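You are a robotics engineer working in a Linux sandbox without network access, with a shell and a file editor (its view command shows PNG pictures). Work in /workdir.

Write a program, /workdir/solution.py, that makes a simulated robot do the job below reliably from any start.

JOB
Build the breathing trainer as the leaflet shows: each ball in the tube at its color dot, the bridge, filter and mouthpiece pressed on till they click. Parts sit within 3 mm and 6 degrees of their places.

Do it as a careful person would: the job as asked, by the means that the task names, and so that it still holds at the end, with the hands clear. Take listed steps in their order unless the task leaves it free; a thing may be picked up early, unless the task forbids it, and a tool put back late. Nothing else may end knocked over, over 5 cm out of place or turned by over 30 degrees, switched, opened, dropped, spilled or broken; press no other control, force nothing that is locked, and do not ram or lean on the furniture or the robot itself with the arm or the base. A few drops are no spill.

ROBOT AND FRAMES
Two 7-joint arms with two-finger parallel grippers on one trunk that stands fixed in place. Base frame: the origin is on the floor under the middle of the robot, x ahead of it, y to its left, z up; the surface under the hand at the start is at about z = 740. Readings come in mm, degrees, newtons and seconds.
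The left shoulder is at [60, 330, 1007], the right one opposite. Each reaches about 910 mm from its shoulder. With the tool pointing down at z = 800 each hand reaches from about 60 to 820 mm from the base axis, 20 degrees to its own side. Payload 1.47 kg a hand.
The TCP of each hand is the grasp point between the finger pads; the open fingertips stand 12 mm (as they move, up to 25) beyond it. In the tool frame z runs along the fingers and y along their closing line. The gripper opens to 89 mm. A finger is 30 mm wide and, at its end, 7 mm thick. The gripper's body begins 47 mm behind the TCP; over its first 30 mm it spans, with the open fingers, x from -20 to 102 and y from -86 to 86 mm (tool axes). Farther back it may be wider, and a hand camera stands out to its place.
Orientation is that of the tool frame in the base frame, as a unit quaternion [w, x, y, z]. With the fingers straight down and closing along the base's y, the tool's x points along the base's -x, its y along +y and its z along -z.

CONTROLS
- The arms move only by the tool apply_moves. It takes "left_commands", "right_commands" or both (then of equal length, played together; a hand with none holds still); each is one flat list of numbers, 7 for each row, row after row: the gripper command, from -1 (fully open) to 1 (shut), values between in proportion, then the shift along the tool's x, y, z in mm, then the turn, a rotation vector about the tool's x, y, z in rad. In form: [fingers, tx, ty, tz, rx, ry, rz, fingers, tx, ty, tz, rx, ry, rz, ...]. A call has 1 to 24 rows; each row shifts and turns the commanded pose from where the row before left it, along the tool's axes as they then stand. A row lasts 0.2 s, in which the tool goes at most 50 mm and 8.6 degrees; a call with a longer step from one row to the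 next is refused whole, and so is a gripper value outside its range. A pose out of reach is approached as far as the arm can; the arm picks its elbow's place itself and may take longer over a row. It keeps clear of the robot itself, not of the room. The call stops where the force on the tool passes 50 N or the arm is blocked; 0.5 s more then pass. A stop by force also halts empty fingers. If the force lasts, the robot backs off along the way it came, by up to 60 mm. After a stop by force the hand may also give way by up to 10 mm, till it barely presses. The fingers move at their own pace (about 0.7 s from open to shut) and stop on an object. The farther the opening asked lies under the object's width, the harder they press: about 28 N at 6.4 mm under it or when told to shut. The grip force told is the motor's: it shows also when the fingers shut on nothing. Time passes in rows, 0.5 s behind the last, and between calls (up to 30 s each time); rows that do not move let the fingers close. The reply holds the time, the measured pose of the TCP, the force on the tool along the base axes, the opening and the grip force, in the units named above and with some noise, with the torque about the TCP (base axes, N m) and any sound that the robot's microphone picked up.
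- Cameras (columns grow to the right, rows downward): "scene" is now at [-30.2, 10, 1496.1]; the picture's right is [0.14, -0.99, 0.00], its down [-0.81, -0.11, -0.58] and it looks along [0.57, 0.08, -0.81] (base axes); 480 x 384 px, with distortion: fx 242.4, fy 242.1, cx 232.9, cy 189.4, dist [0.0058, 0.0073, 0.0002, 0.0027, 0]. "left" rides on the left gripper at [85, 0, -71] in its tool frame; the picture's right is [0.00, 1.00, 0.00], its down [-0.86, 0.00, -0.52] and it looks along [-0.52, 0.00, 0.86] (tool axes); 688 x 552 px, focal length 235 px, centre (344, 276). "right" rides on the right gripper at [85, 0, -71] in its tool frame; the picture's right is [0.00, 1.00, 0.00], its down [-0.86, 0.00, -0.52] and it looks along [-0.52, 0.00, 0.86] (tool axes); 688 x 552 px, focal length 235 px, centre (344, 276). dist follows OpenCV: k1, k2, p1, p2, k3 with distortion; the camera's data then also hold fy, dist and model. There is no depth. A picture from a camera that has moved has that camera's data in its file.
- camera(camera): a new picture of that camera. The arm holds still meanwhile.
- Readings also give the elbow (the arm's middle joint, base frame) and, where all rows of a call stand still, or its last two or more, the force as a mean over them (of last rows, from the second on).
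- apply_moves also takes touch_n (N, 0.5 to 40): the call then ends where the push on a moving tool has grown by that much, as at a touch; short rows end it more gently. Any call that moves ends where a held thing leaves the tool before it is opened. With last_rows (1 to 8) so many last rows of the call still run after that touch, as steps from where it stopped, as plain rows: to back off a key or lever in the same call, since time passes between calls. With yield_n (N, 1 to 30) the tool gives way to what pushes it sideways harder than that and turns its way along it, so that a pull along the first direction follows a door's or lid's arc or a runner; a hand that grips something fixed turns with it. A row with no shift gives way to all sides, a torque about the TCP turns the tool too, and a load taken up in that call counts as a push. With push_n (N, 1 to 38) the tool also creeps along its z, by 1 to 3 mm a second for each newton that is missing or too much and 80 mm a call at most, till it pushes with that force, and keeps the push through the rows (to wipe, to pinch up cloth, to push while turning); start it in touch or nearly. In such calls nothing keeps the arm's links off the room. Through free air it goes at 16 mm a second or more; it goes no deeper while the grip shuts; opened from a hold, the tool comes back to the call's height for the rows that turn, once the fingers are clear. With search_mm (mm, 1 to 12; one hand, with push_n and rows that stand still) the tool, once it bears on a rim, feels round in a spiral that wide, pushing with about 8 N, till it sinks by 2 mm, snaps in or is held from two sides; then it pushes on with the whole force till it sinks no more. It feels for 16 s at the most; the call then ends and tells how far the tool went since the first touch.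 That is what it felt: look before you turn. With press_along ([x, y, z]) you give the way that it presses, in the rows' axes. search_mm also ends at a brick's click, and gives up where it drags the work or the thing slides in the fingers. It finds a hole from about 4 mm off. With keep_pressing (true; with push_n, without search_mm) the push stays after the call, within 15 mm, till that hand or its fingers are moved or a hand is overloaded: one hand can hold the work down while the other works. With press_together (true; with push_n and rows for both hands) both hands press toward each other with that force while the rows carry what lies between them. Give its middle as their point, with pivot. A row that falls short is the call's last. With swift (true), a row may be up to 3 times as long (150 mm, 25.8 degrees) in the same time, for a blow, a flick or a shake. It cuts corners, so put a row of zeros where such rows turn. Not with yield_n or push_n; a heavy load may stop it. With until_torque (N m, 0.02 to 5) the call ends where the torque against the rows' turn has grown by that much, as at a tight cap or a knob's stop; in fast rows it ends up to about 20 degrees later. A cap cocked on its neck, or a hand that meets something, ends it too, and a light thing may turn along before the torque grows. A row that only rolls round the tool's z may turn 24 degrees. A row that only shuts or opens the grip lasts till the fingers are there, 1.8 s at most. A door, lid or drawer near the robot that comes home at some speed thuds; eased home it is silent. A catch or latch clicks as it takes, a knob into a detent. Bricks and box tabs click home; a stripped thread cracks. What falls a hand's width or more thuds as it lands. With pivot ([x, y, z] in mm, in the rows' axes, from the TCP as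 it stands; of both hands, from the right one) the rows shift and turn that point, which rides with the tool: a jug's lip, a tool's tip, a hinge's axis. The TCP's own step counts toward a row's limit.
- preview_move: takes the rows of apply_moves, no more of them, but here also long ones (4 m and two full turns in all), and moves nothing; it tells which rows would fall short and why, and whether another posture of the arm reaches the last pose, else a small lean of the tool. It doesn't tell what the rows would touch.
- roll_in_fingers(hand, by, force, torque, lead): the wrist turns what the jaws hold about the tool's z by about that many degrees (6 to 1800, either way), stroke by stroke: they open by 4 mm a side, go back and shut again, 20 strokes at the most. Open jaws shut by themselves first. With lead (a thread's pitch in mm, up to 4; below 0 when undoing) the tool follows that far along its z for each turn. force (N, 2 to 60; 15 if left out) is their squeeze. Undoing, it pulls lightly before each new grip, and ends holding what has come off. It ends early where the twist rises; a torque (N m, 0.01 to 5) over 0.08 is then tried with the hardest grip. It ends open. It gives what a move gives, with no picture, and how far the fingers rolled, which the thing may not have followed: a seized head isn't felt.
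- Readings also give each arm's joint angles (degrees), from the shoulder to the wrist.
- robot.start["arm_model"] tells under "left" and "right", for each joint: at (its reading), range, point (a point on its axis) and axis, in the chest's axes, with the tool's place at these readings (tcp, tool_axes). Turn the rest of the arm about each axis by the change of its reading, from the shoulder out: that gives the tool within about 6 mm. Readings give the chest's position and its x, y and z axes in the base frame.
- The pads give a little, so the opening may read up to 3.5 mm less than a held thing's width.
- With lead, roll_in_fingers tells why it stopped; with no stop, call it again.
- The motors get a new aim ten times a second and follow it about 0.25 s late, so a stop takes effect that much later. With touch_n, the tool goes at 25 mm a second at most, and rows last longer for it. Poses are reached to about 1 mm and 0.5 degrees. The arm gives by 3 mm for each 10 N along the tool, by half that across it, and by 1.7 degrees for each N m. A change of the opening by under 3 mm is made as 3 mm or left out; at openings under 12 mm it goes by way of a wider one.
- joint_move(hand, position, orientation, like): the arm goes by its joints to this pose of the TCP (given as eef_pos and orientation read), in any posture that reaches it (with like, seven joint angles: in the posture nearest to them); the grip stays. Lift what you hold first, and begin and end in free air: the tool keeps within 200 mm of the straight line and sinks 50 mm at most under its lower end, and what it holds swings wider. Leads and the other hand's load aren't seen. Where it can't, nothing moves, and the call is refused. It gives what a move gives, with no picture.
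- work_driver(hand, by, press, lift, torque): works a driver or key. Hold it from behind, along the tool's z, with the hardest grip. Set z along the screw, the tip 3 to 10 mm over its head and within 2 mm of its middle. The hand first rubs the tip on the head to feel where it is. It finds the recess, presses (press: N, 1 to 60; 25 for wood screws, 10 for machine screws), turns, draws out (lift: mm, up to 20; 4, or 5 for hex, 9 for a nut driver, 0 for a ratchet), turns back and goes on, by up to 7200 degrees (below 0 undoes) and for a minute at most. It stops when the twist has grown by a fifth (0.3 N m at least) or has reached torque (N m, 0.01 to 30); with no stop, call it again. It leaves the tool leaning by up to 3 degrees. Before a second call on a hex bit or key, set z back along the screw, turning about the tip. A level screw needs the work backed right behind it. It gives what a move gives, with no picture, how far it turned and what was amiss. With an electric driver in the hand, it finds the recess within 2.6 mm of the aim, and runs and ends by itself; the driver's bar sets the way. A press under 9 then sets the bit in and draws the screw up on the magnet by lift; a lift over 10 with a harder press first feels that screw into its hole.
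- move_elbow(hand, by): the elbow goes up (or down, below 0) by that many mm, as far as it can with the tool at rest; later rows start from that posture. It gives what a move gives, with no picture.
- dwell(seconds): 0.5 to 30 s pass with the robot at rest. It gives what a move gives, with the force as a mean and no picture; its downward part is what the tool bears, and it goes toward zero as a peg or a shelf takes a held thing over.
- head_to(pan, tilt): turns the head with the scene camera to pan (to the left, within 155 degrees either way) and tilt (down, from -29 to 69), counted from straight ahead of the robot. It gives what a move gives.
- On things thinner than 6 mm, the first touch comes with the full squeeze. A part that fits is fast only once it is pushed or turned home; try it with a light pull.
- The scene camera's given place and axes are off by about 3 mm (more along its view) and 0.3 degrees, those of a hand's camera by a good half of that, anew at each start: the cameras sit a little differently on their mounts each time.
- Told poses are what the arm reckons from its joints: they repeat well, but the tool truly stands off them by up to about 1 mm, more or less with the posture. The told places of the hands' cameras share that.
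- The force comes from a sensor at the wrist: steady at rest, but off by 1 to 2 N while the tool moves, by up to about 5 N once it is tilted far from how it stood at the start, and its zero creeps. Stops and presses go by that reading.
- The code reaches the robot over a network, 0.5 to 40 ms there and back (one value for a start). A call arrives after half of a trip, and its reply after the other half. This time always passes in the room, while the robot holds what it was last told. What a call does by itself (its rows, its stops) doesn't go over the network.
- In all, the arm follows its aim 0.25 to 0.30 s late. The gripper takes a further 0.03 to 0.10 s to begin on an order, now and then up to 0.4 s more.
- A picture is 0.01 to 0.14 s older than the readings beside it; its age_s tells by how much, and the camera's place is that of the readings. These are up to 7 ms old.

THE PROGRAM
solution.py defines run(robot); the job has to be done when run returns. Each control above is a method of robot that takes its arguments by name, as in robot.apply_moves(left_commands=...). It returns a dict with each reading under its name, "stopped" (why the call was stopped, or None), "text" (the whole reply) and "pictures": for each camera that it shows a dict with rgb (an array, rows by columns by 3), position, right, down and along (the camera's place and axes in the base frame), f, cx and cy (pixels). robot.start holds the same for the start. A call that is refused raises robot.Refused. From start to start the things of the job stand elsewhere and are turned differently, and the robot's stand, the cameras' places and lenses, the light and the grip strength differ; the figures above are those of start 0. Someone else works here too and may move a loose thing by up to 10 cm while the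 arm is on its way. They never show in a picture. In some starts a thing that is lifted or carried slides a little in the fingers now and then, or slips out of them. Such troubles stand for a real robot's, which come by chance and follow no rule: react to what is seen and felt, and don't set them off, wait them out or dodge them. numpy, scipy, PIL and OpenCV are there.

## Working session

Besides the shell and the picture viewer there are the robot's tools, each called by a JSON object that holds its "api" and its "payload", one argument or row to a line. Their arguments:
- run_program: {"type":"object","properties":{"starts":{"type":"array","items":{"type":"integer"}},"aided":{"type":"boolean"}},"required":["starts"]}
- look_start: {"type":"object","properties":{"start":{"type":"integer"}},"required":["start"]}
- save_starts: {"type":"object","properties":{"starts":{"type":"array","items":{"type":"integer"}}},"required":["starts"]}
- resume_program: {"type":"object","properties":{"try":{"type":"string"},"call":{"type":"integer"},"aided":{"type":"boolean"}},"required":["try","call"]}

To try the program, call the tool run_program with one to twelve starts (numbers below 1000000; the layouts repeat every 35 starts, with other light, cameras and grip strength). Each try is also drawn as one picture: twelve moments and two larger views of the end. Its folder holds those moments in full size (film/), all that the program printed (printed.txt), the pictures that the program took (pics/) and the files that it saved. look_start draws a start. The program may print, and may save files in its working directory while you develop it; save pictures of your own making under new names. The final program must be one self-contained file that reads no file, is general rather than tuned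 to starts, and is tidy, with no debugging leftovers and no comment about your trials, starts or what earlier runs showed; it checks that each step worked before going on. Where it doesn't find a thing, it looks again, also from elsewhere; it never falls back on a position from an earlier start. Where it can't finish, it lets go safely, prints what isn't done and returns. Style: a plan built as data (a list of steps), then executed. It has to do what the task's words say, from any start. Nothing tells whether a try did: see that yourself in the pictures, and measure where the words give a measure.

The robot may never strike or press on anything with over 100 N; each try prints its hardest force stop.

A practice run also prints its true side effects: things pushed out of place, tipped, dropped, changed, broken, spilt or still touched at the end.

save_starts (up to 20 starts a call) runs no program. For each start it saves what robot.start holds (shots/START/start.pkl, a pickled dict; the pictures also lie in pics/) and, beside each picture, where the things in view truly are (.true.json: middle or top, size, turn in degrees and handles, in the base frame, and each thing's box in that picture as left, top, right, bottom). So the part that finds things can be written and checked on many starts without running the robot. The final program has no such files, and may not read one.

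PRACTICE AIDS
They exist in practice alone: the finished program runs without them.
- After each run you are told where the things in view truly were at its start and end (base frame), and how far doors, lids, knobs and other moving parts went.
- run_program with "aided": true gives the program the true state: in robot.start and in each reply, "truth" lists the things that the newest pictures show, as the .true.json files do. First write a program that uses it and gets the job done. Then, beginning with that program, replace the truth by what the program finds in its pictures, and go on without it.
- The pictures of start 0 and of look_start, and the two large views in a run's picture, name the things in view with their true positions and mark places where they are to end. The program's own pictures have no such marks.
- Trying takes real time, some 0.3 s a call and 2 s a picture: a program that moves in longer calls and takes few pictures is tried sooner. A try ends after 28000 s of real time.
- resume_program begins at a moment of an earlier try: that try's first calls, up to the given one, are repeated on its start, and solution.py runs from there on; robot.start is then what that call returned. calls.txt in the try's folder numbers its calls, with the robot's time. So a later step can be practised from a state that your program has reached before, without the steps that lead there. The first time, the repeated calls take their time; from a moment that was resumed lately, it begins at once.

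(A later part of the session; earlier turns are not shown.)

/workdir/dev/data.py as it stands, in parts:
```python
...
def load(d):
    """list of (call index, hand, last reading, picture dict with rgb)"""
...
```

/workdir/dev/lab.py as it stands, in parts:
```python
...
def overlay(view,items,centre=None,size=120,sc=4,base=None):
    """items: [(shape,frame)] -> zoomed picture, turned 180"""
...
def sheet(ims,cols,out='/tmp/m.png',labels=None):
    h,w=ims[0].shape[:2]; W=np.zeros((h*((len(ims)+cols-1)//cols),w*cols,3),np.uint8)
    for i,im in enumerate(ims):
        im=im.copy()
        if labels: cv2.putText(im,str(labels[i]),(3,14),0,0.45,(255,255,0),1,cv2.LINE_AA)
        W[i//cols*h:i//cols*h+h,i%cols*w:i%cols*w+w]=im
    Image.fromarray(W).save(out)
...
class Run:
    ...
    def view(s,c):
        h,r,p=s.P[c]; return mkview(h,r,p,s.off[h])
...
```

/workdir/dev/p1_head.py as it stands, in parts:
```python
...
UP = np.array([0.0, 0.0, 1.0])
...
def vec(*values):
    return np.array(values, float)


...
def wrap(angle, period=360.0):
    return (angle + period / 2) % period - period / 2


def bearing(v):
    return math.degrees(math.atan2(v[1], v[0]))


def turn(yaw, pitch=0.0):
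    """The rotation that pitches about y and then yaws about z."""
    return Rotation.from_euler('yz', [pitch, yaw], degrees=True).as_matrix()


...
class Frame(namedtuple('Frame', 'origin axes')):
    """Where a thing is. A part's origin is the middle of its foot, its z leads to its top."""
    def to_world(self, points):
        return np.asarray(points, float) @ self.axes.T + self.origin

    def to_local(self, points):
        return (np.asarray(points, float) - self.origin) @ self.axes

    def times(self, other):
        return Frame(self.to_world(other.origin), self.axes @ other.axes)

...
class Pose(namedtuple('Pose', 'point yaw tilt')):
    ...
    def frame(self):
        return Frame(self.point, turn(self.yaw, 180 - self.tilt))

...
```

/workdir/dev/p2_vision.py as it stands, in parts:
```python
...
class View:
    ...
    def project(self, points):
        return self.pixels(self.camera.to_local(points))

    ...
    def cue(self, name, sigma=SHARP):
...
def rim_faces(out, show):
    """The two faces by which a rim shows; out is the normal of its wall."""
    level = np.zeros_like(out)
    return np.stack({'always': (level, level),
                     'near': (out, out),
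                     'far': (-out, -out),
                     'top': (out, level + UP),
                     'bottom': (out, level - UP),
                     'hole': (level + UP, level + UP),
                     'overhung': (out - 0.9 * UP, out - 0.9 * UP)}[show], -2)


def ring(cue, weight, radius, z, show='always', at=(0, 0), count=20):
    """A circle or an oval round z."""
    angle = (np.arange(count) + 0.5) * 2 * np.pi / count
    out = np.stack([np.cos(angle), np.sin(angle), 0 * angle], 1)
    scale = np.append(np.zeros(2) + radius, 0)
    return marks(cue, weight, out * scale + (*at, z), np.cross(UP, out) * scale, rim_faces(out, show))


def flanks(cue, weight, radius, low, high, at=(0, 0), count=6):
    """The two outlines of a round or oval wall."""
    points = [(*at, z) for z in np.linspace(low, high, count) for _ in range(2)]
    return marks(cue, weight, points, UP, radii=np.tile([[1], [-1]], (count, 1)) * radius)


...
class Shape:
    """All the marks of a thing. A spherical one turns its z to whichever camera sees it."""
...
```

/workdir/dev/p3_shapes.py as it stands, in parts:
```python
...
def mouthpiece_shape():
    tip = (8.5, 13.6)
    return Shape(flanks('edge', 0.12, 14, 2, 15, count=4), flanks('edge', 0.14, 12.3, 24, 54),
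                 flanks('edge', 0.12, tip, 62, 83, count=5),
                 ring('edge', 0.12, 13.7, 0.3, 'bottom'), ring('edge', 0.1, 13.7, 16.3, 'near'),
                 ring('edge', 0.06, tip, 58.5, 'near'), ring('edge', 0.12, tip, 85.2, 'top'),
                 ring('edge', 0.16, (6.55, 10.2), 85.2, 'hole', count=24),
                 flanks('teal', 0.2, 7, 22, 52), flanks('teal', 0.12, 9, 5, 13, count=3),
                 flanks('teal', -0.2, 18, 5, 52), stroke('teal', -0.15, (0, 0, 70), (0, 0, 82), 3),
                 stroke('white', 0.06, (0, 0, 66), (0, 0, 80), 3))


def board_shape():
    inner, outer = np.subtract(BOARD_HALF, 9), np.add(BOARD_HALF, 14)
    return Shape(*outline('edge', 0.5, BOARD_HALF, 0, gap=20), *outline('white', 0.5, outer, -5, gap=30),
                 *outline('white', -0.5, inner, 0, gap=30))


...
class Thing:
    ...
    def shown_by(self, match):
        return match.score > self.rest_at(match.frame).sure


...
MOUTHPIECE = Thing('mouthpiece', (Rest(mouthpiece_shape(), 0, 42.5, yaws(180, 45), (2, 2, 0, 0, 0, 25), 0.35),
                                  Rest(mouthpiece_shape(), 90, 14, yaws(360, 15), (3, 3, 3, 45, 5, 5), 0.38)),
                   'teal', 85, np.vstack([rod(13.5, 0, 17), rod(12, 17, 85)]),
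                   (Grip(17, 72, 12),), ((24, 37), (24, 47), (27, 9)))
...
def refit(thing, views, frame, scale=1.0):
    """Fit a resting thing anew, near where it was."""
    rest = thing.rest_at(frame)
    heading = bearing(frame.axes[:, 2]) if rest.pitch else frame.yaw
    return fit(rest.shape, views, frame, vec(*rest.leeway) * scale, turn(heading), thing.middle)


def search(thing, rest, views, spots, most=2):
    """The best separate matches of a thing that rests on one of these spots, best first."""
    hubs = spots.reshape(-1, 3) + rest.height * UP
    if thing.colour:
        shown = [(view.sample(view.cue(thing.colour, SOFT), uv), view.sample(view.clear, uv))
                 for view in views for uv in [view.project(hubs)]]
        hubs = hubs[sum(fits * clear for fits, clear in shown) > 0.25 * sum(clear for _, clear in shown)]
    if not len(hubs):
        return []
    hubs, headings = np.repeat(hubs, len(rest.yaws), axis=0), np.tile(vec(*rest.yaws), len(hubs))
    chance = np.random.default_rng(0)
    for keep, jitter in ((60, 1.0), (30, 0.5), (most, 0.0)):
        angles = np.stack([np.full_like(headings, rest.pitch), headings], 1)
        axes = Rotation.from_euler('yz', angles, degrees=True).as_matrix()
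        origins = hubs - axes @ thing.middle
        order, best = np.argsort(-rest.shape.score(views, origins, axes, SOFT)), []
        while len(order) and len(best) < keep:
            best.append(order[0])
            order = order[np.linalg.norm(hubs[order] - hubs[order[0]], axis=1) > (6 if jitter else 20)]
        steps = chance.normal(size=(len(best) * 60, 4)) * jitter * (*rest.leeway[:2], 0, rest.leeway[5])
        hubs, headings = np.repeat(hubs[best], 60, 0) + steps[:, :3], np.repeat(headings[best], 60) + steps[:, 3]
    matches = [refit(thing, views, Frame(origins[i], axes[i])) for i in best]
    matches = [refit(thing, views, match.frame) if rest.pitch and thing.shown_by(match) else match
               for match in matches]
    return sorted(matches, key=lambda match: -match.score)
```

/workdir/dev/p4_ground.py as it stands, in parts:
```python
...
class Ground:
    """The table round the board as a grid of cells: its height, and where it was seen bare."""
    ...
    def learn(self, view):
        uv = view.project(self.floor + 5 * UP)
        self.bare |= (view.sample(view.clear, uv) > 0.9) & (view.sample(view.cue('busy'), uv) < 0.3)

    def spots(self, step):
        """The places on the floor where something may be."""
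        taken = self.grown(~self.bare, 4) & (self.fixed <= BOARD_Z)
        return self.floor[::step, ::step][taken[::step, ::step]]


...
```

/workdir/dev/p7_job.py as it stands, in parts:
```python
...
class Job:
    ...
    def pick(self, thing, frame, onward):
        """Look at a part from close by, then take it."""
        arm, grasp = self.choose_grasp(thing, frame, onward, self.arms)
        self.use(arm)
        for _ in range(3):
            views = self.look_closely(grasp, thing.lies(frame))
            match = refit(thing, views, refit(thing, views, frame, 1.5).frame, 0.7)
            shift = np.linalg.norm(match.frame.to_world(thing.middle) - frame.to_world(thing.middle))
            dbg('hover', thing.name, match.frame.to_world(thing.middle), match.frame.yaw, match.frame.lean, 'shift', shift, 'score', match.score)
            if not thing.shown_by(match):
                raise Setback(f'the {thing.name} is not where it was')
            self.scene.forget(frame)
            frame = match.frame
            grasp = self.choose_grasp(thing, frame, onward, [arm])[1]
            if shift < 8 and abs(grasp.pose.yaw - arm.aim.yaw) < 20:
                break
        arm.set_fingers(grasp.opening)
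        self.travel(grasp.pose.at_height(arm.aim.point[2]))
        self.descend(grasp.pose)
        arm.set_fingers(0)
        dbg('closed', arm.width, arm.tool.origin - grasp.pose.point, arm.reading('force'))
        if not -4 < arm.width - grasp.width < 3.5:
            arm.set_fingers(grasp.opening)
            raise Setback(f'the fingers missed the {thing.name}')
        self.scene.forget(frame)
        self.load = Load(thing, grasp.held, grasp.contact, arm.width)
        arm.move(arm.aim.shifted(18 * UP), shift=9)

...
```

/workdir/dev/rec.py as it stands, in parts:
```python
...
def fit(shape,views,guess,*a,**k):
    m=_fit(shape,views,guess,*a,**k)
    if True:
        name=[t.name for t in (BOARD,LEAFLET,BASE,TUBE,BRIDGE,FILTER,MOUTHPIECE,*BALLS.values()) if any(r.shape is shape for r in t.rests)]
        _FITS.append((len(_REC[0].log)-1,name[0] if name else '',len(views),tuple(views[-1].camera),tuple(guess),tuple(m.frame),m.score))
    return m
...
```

View /tmp/m.png

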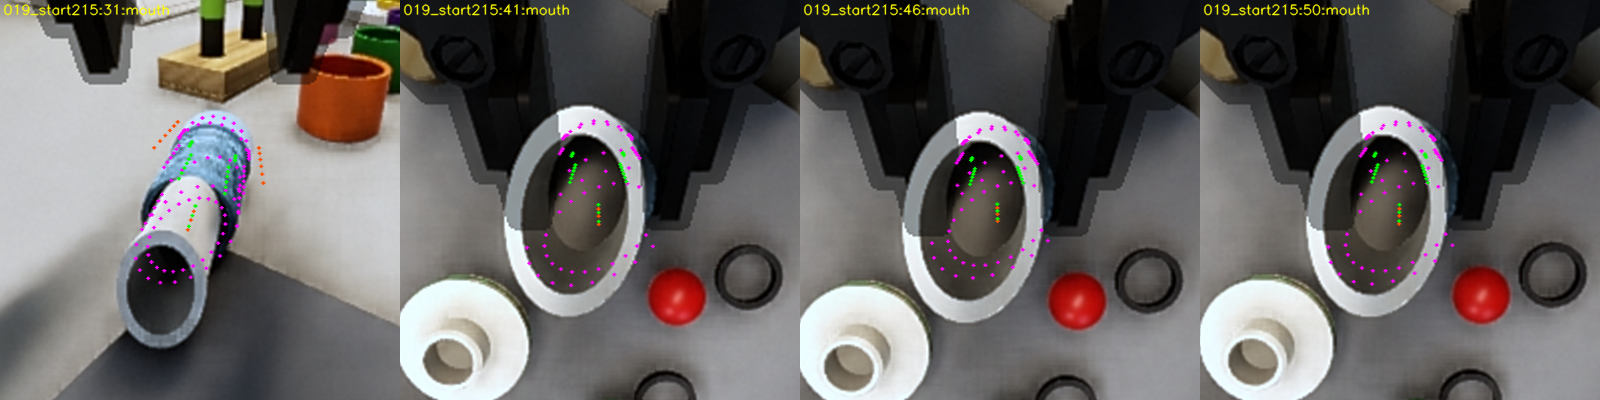

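```bash
cd /workdir && cat > /tmp/t.py <<'E'
from lab import *
R=Run('019_start215'); print(sorted(R.P)[:10])
for call,name,n,cam,g,f,s in R.fits:
    if name=='mouthpiece' and call<=31 and s>0.3: F=Frame(*f); print(call,n,F.to_world(MOUTHPIECE.middle),round(F.lean,1),round(bearing(F.axes[:,2])),round(s,2))
F=[Frame(*f) for call,name,n,cam,g,f,s in R.fits if name=='mouthpiece' and call==31][-1]
ims=[overlay(R.view(c),[(MOUTHPIECE.shape,F)],size=s,sc=400/s) for c,s in zip([c for c in sorted(R.P) if 12<c<=31],(100,100,200,200))]
sheet(ims,4)
E
dev/py /tmp/t.py
```

```text
[3, 8, 12, 19, 23, 28, 31, 41, 46, 50]
23 4 [ 549.37 -223.85  754.26] 94.5 -64 0.41
23 4 [ 538.59 -199.03  755.35] 81.8 116 0.4
23 4 [ 547.18 -222.82  755.36] 97.1 -64 0.42
23 4 [ 538.41 -201.31  757.4 ] 67.9 125 0.46
31 2 [ 538.2  -203.08  757.11] 75.0 119 0.43
31 2 [ 538.88 -203.63  756.65] 78.3 120 0.44
```

View /tmp/m.png

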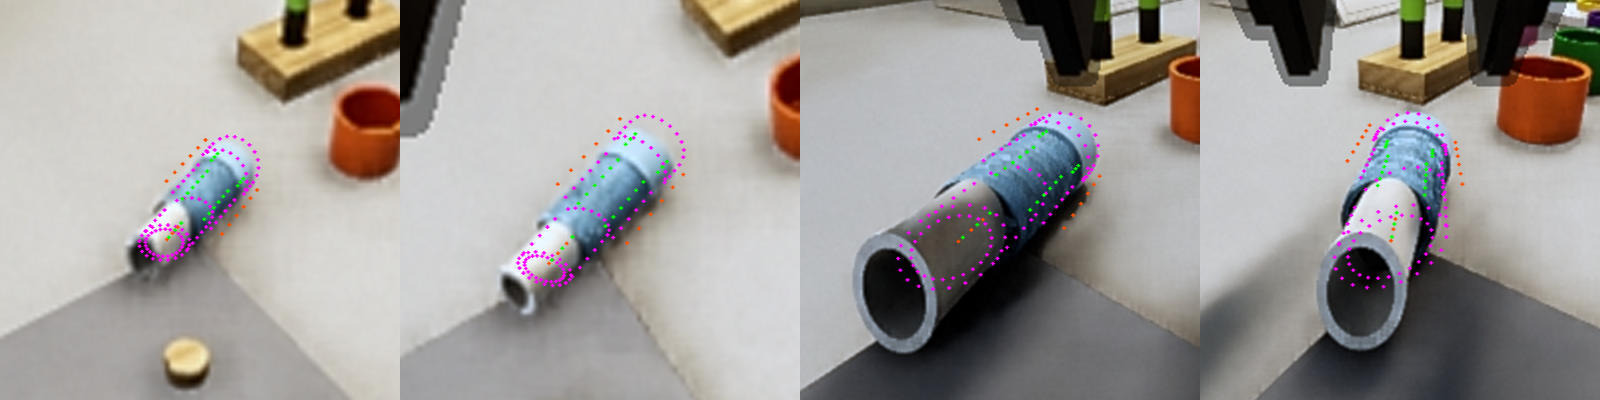

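```bash
cd /workdir && cat > /tmp/t.py <<'E'
from lab import *
import time
def refit2(thing,views,frame,slides=(0,-10,10),rolls=(0,90)):
    ms=[refit(thing,views,frame.times(Frame(s*UP,turn(r)))) for s in slides for r in rolls]
    b=max(ms,key=lambda m:m.score)
    return max(b,refit(thing,views,b.frame,0.7),key=lambda m:m.score),[round(m.score,2) for m in ms]
for d in sorted(glob.glob('/workdir/runs/01[4689]*')):
    R=Run(os.path.basename(d)); st=int(d.split('start')[1])
    calls=sorted(R.P); seen=set()
    for call,name,n,cam,g,f,s in R.fits:
        F=Frame(*f); G=Frame(*g)
        if name=='mouthpiece' and n==2 and G.lean>45 and call not in seen:
            seen.add(call); i=calls.index(call); V=[R.view(c) for c in calls[i-1:i+1]]
            if R.P[calls[i-1]][0]!=R.P[call][0]: continue
            old=refit(MOUTHPIECE,V,refit(MOUTHPIECE,V,G,1.5).frame,0.7); t=time.time(); new,sc=refit2(MOUTHPIECE,V,G)
            print(d[-12:],call,'old %.2f new %.2f'%(old.score,new.score),old.frame.to_local(new.frame.to_world(MOUTHPIECE.middle))-MOUTHPIECE.middle,new.frame.to_world(MOUTHPIECE.middle),round(new.frame.lean),sc,round(time.time()-t,1))
E
dev/py /tmp/t.py
```

```text
Traceback (most recent call last):
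  File "/tmp/t.py", line 8, in <module>
    R=Run(os.path.basename(d)); st=int(d.split('start')[1])
  File "/workdir/dev/lab.py", line 53, in __init__
    s.dir=glob.glob(f'/workdir/runs/{key}*')[0]; s.log,P=load(s.dir); s.P={c:(h,r,p) for c,h,r,p in P}; s.off={}
                                                         ~~~~^^^^^^^
  File "/workdir/dev/data.py", line 12, in load
    assert files[k].endswith(h+'.png'),(files[k],h)
           ~~~~~~~~~~~~~~~~~^^^^^^^^^^
AssertionError: ('/workdir/runs/016_start129/pics/1043_right.png', 'left')
```

```bash
cd /workdir && cat dev/data.py | head -30; sed -i "s/for d in sorted(glob.glob('\/workdir\/runs\/01\[4689\]\*')):/for d in sorted(glob.glob('\/workdir\/runs\/01[4689]*')):/" /tmp/t.py; sed -i "s/files=sorted(glob.glob(\(.*\)))/files=sorted(glob.glob(\1),key=lambda f:int(os.path.basename(f).split('_')[0]))/" dev/data.py; grep -n files= dev/data.py
```

```text
import pickle,glob,json,os,numpy as np
from PIL import Image
def load(d):
    """list of (call index, hand, last reading, picture dict with rgb)"""
    log=pickle.load(open(d+'/rec.pkl','rb'))
    files=sorted(f for f in glob.glob(d+'/pics/*.png') if not os.path.basename(f).startswith('000_'))
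    out=[];last=log[0][2];k=0
    for i,(n,kw,r) in enumerate(log):
        if i==0 or isinstance(r,tuple): continue
        if n=='camera':
            h=kw['camera']; p=dict(r['pictures'][h])
            assert files[k].endswith(h+'.png'),(files[k],h)
            p['rgb']=np.array(Image.open(files[k]).convert('RGB')); p['file']=files[k]; k+=1
            out.append((i,h,last,p))
        elif 'left_eef_pos' in r: last=r
    return log,out
def truth(start):
    T={}
    for f in glob.glob(f'/workdir/shots/{start%35}/pics/*scene.true.json'):
        for t in json.load(open(f))['things']: T.setdefault(t['name'],[]).append(t)
    return T
def truth(start):
    seen={}
    for f in glob.glob(f'/workdir/shots/{start%35}/pics/*.true.json'):
        for t in json.load(open(f))['things']: seen[t['name'],tuple(t['centre'])]=t
    for d in glob.glob(f'/workdir/runs/008_start*'):
        if int(d.split('start')[1])%35==start%35:
            for n,k,r in pickle.load(open(d+'/rec.pkl','rb')):
                if isinstance(r,dict):
                    for t in r.get('truth',[]):
6:    files=sorted(f for f in glob.glob(d+'/pics/*.png') if not os.path.basename(f).startswith('000_'))
```

```bash
cd /workdir && sed -i "6s/.*/    files=sorted((f for f in glob.glob(d+'\/pics\/*.png') if not os.path.basename(f).startswith('000_')),key=lambda f:int(os.path.basename(f).split('_')[0]))/" dev/data.py && dev/py /tmp/t.py
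```

```text
018_start107 31 old 0.46 new 0.54 [ 0.51 -4.47  0.52] [ 532.4  -203.84  762.74] 91 [0.54, 0.51, 0.46, 0.44, 0.54, 0.44] 1.2
018_start164 31 old 0.04 new 0.04 [-1.51  1.58  5.13] [ 615.42 -192.77  756.53] 94 [0.04, 0.04, 0.04, 0.03, 0.04, 0.04] 1.1
018_start164 88 old 0.44 new 0.46 [ 0.3   0.41 -1.1 ] [ 642.24 -241.25  749.2 ] 101 [0.44, 0.44, 0.46, 0.39, 0.44, 0.45] 1.1
018_start169 31 old 0.64 new 0.64 [-0.03 -0.02 -0.01] [ 689.13 -265.39  752.55] 91 [0.64, 0.64, 0.64, 0.59, 0.64, 0.57] 1.4
018_start169 54 old 0.47 new 0.52 [4.71 0.24 2.91] [ 572.35 -204.35  761.81] 92 [0.46, 0.5, 0.47, 0.48, 0.52, 0.5] 1.2
019_start215 31 old 0.44 new 0.47 [-2.74  3.98  9.12] [ 532.43 -193.99  764.82] 66 [0.43, 0.41, 0.44, 0.43, 0.44, 0.47] 1.2
019_start216 31 old 0.59 new 0.59 [0.01 0.01 0.01] [ 466.09 -233.98  760.74] 90 [0.59, 0.59, 0.47, 0.47, 0.59, 0.58] 1.2
019_start217 31 old 0.51 new 0.51 [0.01 0.03 0.03] [ 508.93 -144.89  762.55] 90 [0.51, 0.41, 0.44, 0.43, 0.51, 0.4] 1.2
019_start218 31 old 0.52 new 0.52 [-0.01  0.21  0.04] [ 583.86 -232.35  756.5 ] 85 [0.51, 0.51, 0.48, 0.51, 0.48, 0.51] 1.3
019_start237 32 old 0.55 new 0.52 [-3.23 -0.95  1.13] [ 506.24 -196.21  763.39] 93 [0.52, 0.52, 0.52, 0.52, 0.52, 0.52] 1.3
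```

```bash
cd /workdir && cat > /tmp/t.py <<'E'
from lab import *
R=Run('019_start215'); V=[R.view(28),R.view(31)]
best=[]
for h in (115,125):
  for lean in (75,82,90):
    for roll in (0,45,90,135):
        ax=turn(h,lean)@turn(roll); F=Frame(vec(533,-193,759)-ax@MOUTHPIECE.middle,ax)
        best.append(refit(MOUTHPIECE,V,F,0.6))
best.sort(key=lambda m:-m.score)
for m in best[:6]: print(round(m.score,2),m.frame.to_world(MOUTHPIECE.middle),round(m.frame.lean),round(bearing(m.frame.axes[:,2])))
F=best[0].frame
ims=[overlay(R.view(c),[(MOUTHPIECE.shape,F)],size=s,sc=500/s) for c,s in zip([23,28,31],(100,170,170))]
ims+=[overlay(R.view(c),[],centre=R.view(c).project(F.to_world(MOUTHPIECE.middle)),size=s,sc=500/s,base=np.dstack([R.view(c).cue('teal')*255,R.view(c).cue('white')*255,R.view(c).cue('teal')*255])) for c,s in zip([23,28,31],(100,170,170))]
sheet(ims,3)
E
dev/py /tmp/t.py
```

```text
0.54 [ 532.78 -191.73  759.2 ] 82 116
0.54 [ 532.78 -191.73  759.19] 82 116
0.54 [ 532.79 -191.73  759.2 ] 82 116
0.53 [ 532.8  -191.73  759.24] 82 116
0.53 [ 532.79 -191.71  759.21] 82 116
0.53 [ 532.78 -191.72  759.19] 82 116
```

View /tmp/m.png

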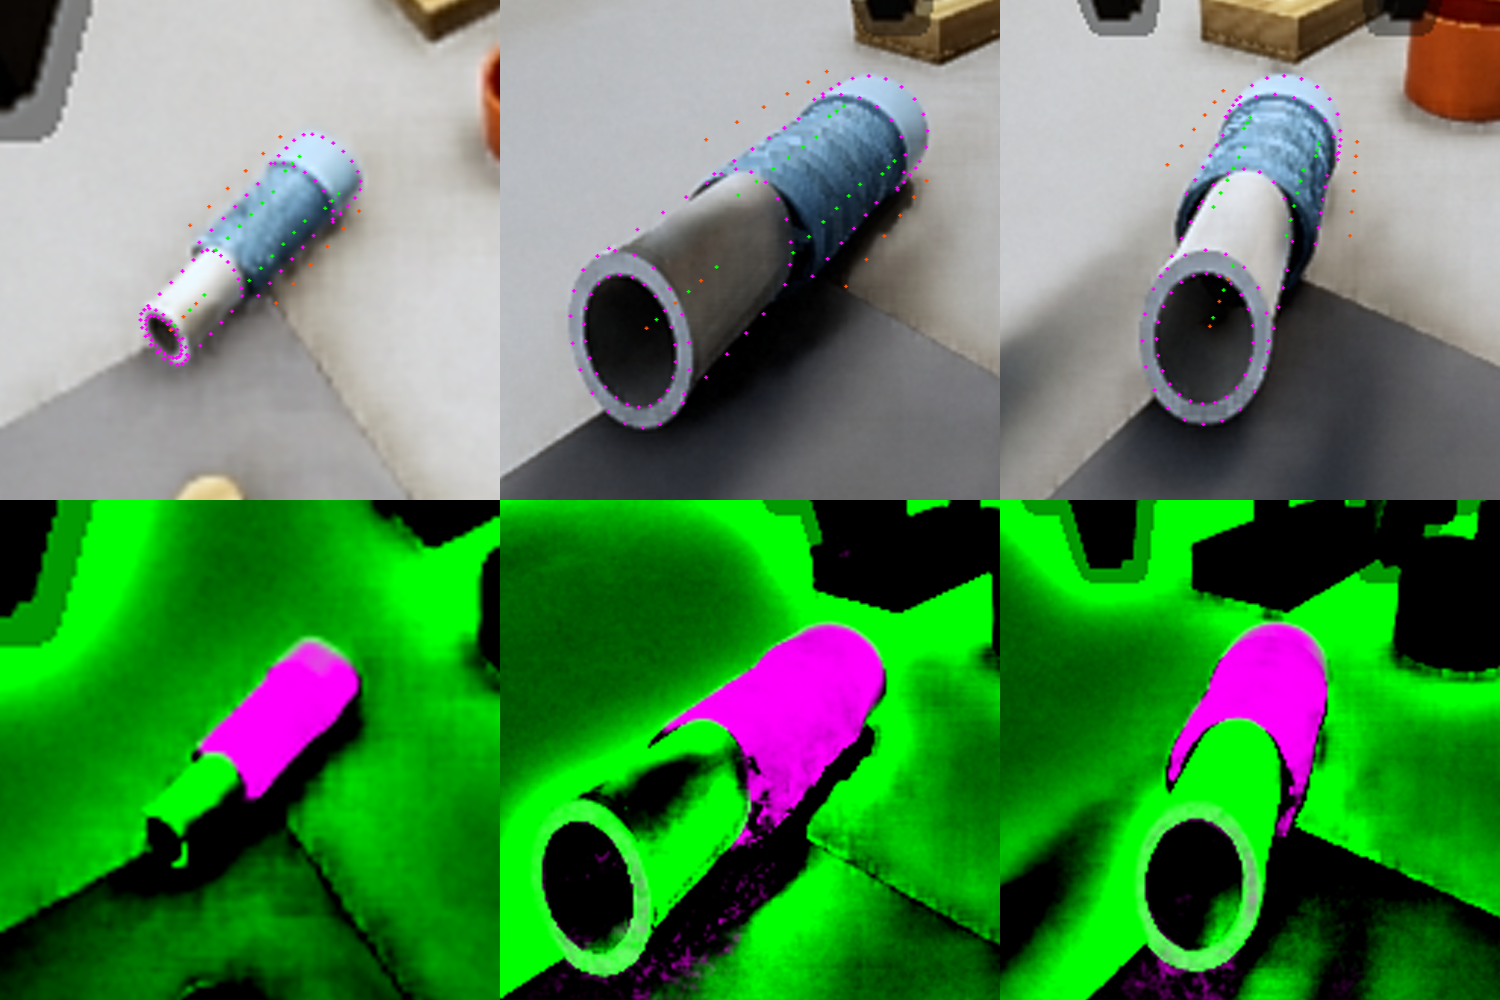

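```bash
cd /workdir && cat > /tmp/mp.py <<'E'
from lab import *
import time
def shape2(tw=0.3,nw=0.25):
    tip = (8.5, 13.6)
    return Shape(flanks('edge', 0.12, 14, 2, 15, count=4), flanks('edge', 0.14, 12.3, 24, 54),
                 flanks('edge', 0.12, tip, 62, 83, count=5),
                 ring('edge', 0.12, 13.7, 0.3, 'bottom'), ring('edge', 0.1, 13.7, 16.3, 'near'),
                 ring('edge', 0.06, tip, 58.5, 'near'), ring('edge', 0.12, tip, 85.2, 'top'),
                 ring('edge', 0.16, (6.55, 10.2), 85.2, 'hole', count=24),
                 *[ring('teal', tw*2/5, r, z, 'near', count=10) for r, z in ((12.5, 2), (12.5, 12), (11, 28), (11, 44), (11, 54))],
                 *[ring('teal', -nw*2/3, (8, 12.5), z, 'near', count=10) for z in (63, 72, 82)],
                 flanks('teal', -0.2, 18, 5, 52))
if __name__=='__main__':
  if not os.path.exists('/tmp/cases.pkl'):
    cases=[]
    for d in sorted(glob.glob('/workdir/runs/01[89]*')+glob.glob('/workdir/runs/02*')):
        R=Run(os.path.basename(d)); calls=sorted(R.P); seen=set()
        for call,name,n,cam,g,f,s in R.fits:
            G=Frame(*g)
            if name=='mouthpiece' and n==2 and G.lean>45 and call not in seen and s>0.3:
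                seen.add(call); i=calls.index(call); cases.append((os.path.basename(d),calls[i-1:i+1],tuple(f)))
    pickle.dump(cases,open('/tmp/cases.pkl','wb'))
  cases=pickle.load(open('/tmp/cases.pkl','rb'))
  for key,cs,f in cases:
    R=Run(key); V=[R.view(c) for c in cs]; F=Frame(*f); out=[]
    for sh in (MOUTHPIECE.shape,shape2()):
        def rf(fr,sc=1): return fit(sh,V,fr,vec(3,3,3,45,5,5)*sc,turn(bearing(fr.axes[:,2])),MOUTHPIECE.middle)
        rng=np.random.default_rng(1); ms=[]
        for k in range(10):
            ax=Rotation.from_rotvec(rng.normal(size=3)*4,degrees=True).as_matrix()@F.axes@turn(rng.uniform(0,180))
            mid=F.to_world(MOUTHPIECE.middle+rng.normal(size=3)*(2,2,7))
            ms.append(rf(rf(Frame(mid-ax@MOUTHPIECE.middle,ax),1.5).frame,0.7))
        b=max(ms,key=lambda m:m.score); c=b.frame.to_world(MOUTHPIECE.middle)
        good=[np.linalg.norm(m.frame.to_world(MOUTHPIECE.middle)-c)<2.5 for m in ms]
        out.append(f'best {b.score:.2f} {np.round(c)} lean {b.frame.lean:.0f} good {sum(good)} wrong max {max([0]+[m.score for m,g in zip(ms,good) if not g]):.2f}')
    print(key[-3:],cs,' | '.join(out))
E
dev/py /tmp/mp.py
```

```text
107 [28, 31] best 0.47 [ 537. -216.  766.] lean 79 good 3 wrong max 0.46 | best 0.59 [ 532. -204.  763.] lean 91 good 10 wrong max 0.00
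164 [85, 88] best 0.46 [ 642. -241.  749.] lean 101 good 9 wrong max 0.44 | best 0.39 [ 640. -241.  752.] lean 89 good 10 wrong max 0.00
169 [28, 31] best 0.65 [ 689. -265.  753.] lean 91 good 10 wrong max 0.00 | best 0.61 [ 689. -265.  752.] lean 91 good 10 wrong max 0.00
169 [51, 54] best 0.48 [ 567. -215.  762.] lean 87 good 4 wrong max 0.47 | best 0.53 [ 572. -204.  762.] lean 92 good 10 wrong max 0.00
215 [28, 31] best 0.46 [ 541. -208.  756.] lean 82 good 6 wrong max 0.45 | best 0.57 [ 533. -192.  759.] lean 82 good 9 wrong max 0.40
216 [28, 31] best 0.59 [ 466. -234.  761.] lean 90 good 10 wrong max 0.00 | best 0.60 [ 466. -234.  761.] lean 90 good 10 wrong max 0.00
217 [28, 31] best 0.51 [ 509. -145.  763.] lean 90 good 5 wrong max 0.45 | best 0.58 [ 509. -145.  763.] lean 90 good 10 wrong max 0.00
218 [28, 31] best 0.52 [ 584. -232.  755.] lean 87 good 9 wrong max 0.51 | best 0.44 [ 584. -232.  754.] lean 87 good 10 wrong max 0.00
237 [29, 32] best 0.55 [ 508. -195.  761.] lean 101 good 7 wrong max 0.52 | best 0.47 [ 506. -196.  762.] lean 92 good 10 wrong max 0.00
```

```bash
cd /workdir && python - <<'E'
f='dev/p2_vision.py'; s=open(f).read()
s=s.replace("""                     'overhung': (out - 0.9 * UP, out - 0.9 * UP)}[show], -2)""","""                     'overhung': (out - 0.9 * UP, out - 0.9 * UP),
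                     'recessed': (out + 0.7 * UP, out + 0.7 * UP)}[show], -2)""")
open(f,'w').write(s)
E
sed -i "s/(8, 12.5), z, 'near'/(8, 12.5), z, 'recessed'/" /tmp/mp.py; cat > /tmp/t.py <<'E'
import sys; sys.path.insert(0,'/tmp')
from mp import *
ims=[]
for key,cs,f in pickle.load(open('/tmp/cases.pkl','rb')):
    if key[-3:] not in('164','218','237'): continue
    R=Run(key); V=[R.view(c) for c in cs]; F=Frame(*f); sh=shape2()
    for k in range(3): m=fit(sh,V,F,vec(3,3,3,45,5,5),turn(bearing(F.axes[:,2])),MOUTHPIECE.middle); F=m.frame
    print(key,m.score)
    ims+=[overlay(V[1],[(sh,F)],size=150,sc=3.3),overlay(V[1],[],centre=V[1].project(F.to_world(MOUTHPIECE.middle)),size=150,sc=3.3,base=np.dstack([V[1].cue('teal')*255]*3))]
sheet(ims[::2]+ims[1::2],3)
E
dev/py /tmp/t.py
```

```text
018_start164 0.39302384853363037
019_start218 0.43905186653137207
019_start237 0.47050711512565613
```

View /tmp/m.png

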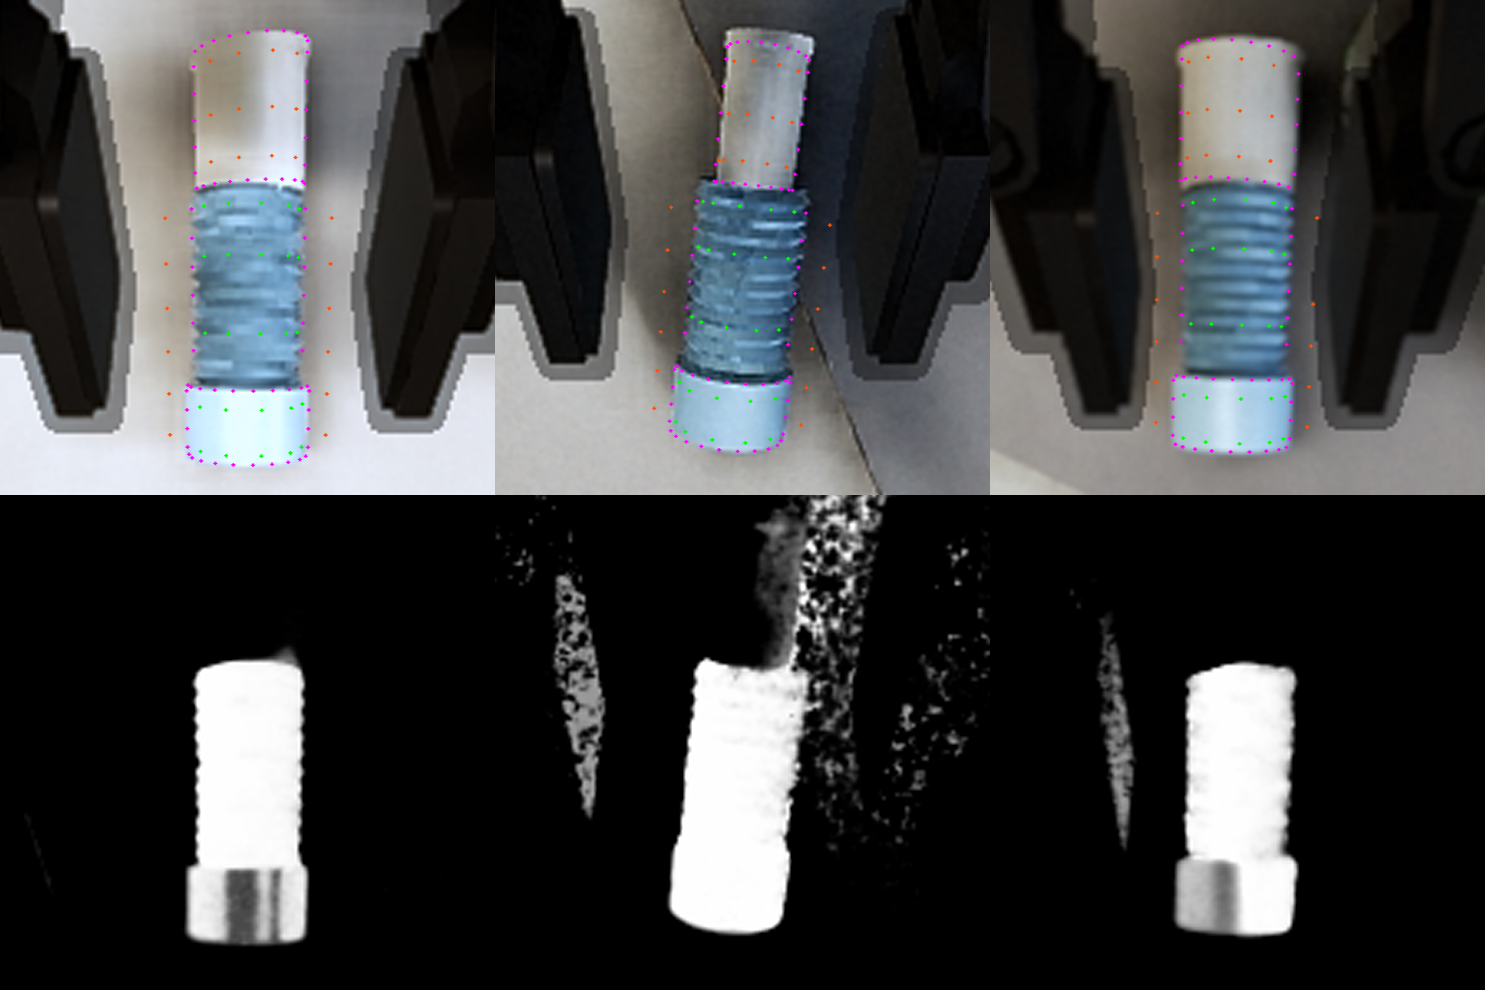

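```bash
cd /workdir && python - <<'E'
f='dev/p3_shapes.py'; s=open(f).read()
i=s.index("                 flanks('teal', 0.2, 7, 22, 52)"); j=s.index("def board_shape")
s=s[:i]+"""                 *[ring('teal', 0.12, 12.5 if z < 17 else 11, z, 'near', count=10) for z in (2, 12, 28, 44, 54)],
                 *[ring('teal', -0.17, (8, 12.5), z, 'recessed', count=10) for z in (63, 72, 82)],
                 flanks('teal', -0.2, 18, 5, 52))


"""+s[j:]
open(f,'w').write(s)
E
cat > /tmp/t.py <<'E'
from lab import *
def survey_views(R):
    cs=[c for c in sorted(R.P) if R.P[c][0]!='scene'][:4]; return [R.view(c) for c in cs]
for d in sorted(glob.glob('/workdir/runs/01[4689]*')):
    R=Run(os.path.basename(d)); V=survey_views(R)
    B=[Frame(*f) for call,name,n,cam,g,f,s in R.fits if name=='board'][-1]; L=[(s,Frame(*f)) for call,name,n,cam,g,f,s in R.fits if name=='leaflet' and call<6][-1][1]
    G=Ground(B,L); [G.learn(v) for v in V]
    out=[]
    for rest in MOUTHPIECE.rests:
        ms=search(MOUTHPIECE,rest,V,G.spots(3 if len(rest.yaws)>4 else 2),4)
        out.append(' '.join(f'{m.score:.2f}@{m.frame.to_world(MOUTHPIECE.middle)[0]:.0f},{m.frame.to_world(MOUTHPIECE.middle)[1]:.0f}' for m in ms))
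    print(d[-3:],'up',out[0],'| lying',out[1])
E
dev/py /tmp/t.py
```

```text
105 up 0.13@277,14 0.13@588,-118 0.11@812,264 0.09@411,65 | lying 0.50@590,-151 0.34@591,-166 0.31@590,-121 0.26@411,59
108 up 0.45@509,-189 0.22@521,-198 0.10@674,166 0.09@694,101 | lying 0.29@519,-203 0.26@496,-170 0.21@722,2 0.20@505,-191
106 up 0.16@479,-75 0.14@500,-52 0.14@394,61 0.12@302,68 | lying 0.55@498,-52 0.35@479,-72 0.27@511,-33 0.26@304,71
109 up 0.27@423,-86 0.23@412,-71 0.21@433,-104 0.10@630,95 | lying 0.63@428,-95 0.61@429,-98 0.35@410,-66 0.33@405,-55
129 up 0.14@587,-217 0.11@611,-197 0.11@731,82 0.10@434,-90 | lying 0.54@607,-196 0.33@587,-217 0.30@626,-186 0.28@575,-220
134 up 0.18@658,-271 0.16@687,-265 0.12@898,79 0.11@582,-41 | lying 0.54@688,-265 0.36@699,-264 0.30@657,-268 0.24@506,64
107 up 0.15@542,-234 0.13@541,-215 0.11@698,202 0.10@433,-90 | lying 0.50@532,-204 0.38@541,-231 0.28@348,14 0.26@548,-254
164 up 0.13@580,-218 0.13@450,-90 0.11@356,46 0.11@730,82 | lying 0.49@608,-197 0.31@587,-217 0.27@623,-184 0.25@356,13
169 up 0.17@659,-271 0.16@688,-266 0.12@900,79 0.08@909,156 | lying 0.52@689,-264 0.36@699,-264 0.31@659,-269
215 up 0.15@546,-218 0.12@382,10 0.10@531,-200 0.09@304,18 | lying 0.37@538,-197 0.34@547,-219 0.31@531,-192 0.30@556,-231
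216 up 0.14@460,-269 0.13@470,-250 0.10@382,-41 0.07@390,-5 | lying 0.46@465,-234 0.37@461,-262 0.24@460,-215 0.21@474,-241
217 up 0.16@504,-148 0.16@520,-171 0.10@641,147 0.09@634,215 | lying 0.49@508,-146 0.37@521,-172 0.34@532,-183 0.24@491,-136
218 up 0.14@447,-140 0.12@720,184 0.09@738,191 0.09@697,175 | lying 0.40@585,-234 0.33@599,-210 0.25@356,-37 0.23@354,-20
237 up 0.18@534,-182 0.11@747,18 0.10@514,-188 0.07@706,-77 | lying 0.51@506,-196 0.35@532,-183 0.30@543,-180 0.26@489,-202
```

```bash
cd /workdir && python - <<'E'
def sub(f,a,b):
    s=open(f).read(); assert s.count(a)==1,(f,a); open(f,'w').write(s.replace(a,b))
S='dev/p3_shapes.py'; J='dev/p7_job.py'
sub(S,'''def search(thing''','''def locate(thing, views, frame):
    """Fit a resting thing whose place is known only roughly."""
    return refit(thing, views, refit(thing, views, frame, 1.5).frame, 0.7)


def search(thing''')
sub(S,'''    matches = [refit(thing, views, match.frame) if rest.pitch and thing.shown_by(match) else match
               for match in matches]
''','''    if rest.pitch:
        matches += [locate(thing, views, match.frame) for match in matches if match.score > 0.8 * rest.sure]
''')
sub(S,"(3, 3, 3, 45, 5, 5), 0.38)","(3, 3, 3, 45, 5, 5), 0.33)")
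sub(J,"refit(thing, views, refit(thing, views, frame, 1.5).frame, 0.7)","locate(thing, views, frame)")
E
sed -i "s/'\/workdir\/runs\/01\[4689\]\*'/'\/workdir\/runs\/019*'/" /tmp/t.py; dev/py /tmp/t.py
cat > /tmp/t2.py <<'E'
from lab import *
for d in sorted(glob.glob('/workdir/runs/01[89]*')):
    R=Run(os.path.basename(d)); L=[x for x in R.fits if x[1]=='mouthpiece' and x[2]==1 and Frame(*x[4]).lean<0.01 and abs(x[4][0][2]-749)<.1]
    call,name,n,cam,g,f,s=L[-1]; F=Frame(*f); V=[R.view(call)]
    out=[]
    for lw in (25,45):
        o=[]
        for dy in (0,30,60,90,120,150):
            G=Frame(F.origin+(2,-2,0),turn(F.yaw+dy)); sh=MOUTHPIECE.shape
            m=fit(sh,V,G,vec(2,2,0,0,0,lw)*1.5); m=fit(sh,V,m.frame,vec(2,2,0,0,0,lw)*.7); o.append(f'{wrap(m.frame.yaw-F.yaw,180):.0f}/{m.score:.2f}')
        out.append(' '.join(o))
    print(d[-3:],call,round(s,2),' | '.join(out))
E
dev/py /tmp/t2.py
```

```text
215 up 0.15@546,-218 0.12@382,10 0.10@531,-200 0.09@304,18 | lying 0.46@533,-192 0.46@533,-192 0.42@547,-217 0.39@554,-222 0.37@538,-197 0.34@547,-219 0.31@531,-192 0.30@556,-231
216 up 0.14@460,-269 0.13@470,-250 0.10@382,-41 0.07@390,-5 | lying 0.46@465,-234 0.46@465,-234 0.37@461,-262 0.37@459,-261 0.24@460,-215 0.21@474,-241
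217 up 0.16@504,-148 0.16@520,-171 0.10@641,147 0.09@634,215 | lying 0.49@508,-146 0.49@508,-146 0.41@527,-175 0.39@521,-172 0.37@521,-172 0.34@532,-183 0.24@491,-136
218 up 0.14@447,-140 0.12@720,184 0.09@738,191 0.09@697,175 | lying 0.44@584,-234 0.39@585,-234 0.33@599,-209 0.33@599,-210 0.25@356,-37 0.23@354,-20
237 up 0.18@534,-182 0.11@747,18 0.10@514,-188 0.07@706,-77 | lying 0.51@506,-196 0.51@506,-196 0.35@532,-183 0.35@532,-183 0.35@534,-183 0.30@543,-180 0.26@489,-202
107 316 0.47 1/0.53 1/0.53 1/0.53 0/0.53 1/0.53 -0/0.53 | 1/0.53 1/0.53 1/0.53 1/0.54 1/0.53 1/0.53
164 396 0.48 -0/0.51 -0/0.51 -0/0.51 -0/0.51 -0/0.51 -0/0.51 | -0/0.51 -0/0.51 -0/0.51 -0/0.51 -0/0.51 -0/0.51
169 581 0.45 0/0.47 0/0.47 0/0.47 0/0.47 0/0.47 0/0.47 | 0/0.47 0/0.47 0/0.47 0/0.47 0/0.47 0/0.47
215 322 0.45 1/0.47 1/0.47 1/0.47 1/0.47 1/0.47 1/0.47 | 1/0.47 1/0.47 1/0.47 1/0.47 1/0.47 1/0.47
216 376 0.49 -2/0.44 -2/0.44 -2/0.44 -2/0.44 -2/0.44 -2/0.44 | -2/0.44 -2/0.44 -2/0.44 -2/0.44 -2/0.44 -2/0.44
217 323 0.51 2/0.44 2/0.44 2/0.44 2/0.44 2/0.44 2/0.44 | 2/0.44 2/0.44 2/0.44 2/0.44 2/0.44 2/0.44
218 333 0.46 -1/0.43 -0/0.43 -1/0.43 -1/0.43 -1/0.43 -0/0.43 | -0/0.43 -0/0.43 -0/0.43 -0/0.43 -0/0.43 -0/0.43
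237 366 0.52 1/0.56 1/0.56 1/0.56 1/0.56 1/0.56 1/0.56 | 1/0.56 1/0.56 1/0.56 1/0.56 1/0.56 1/0.56
```

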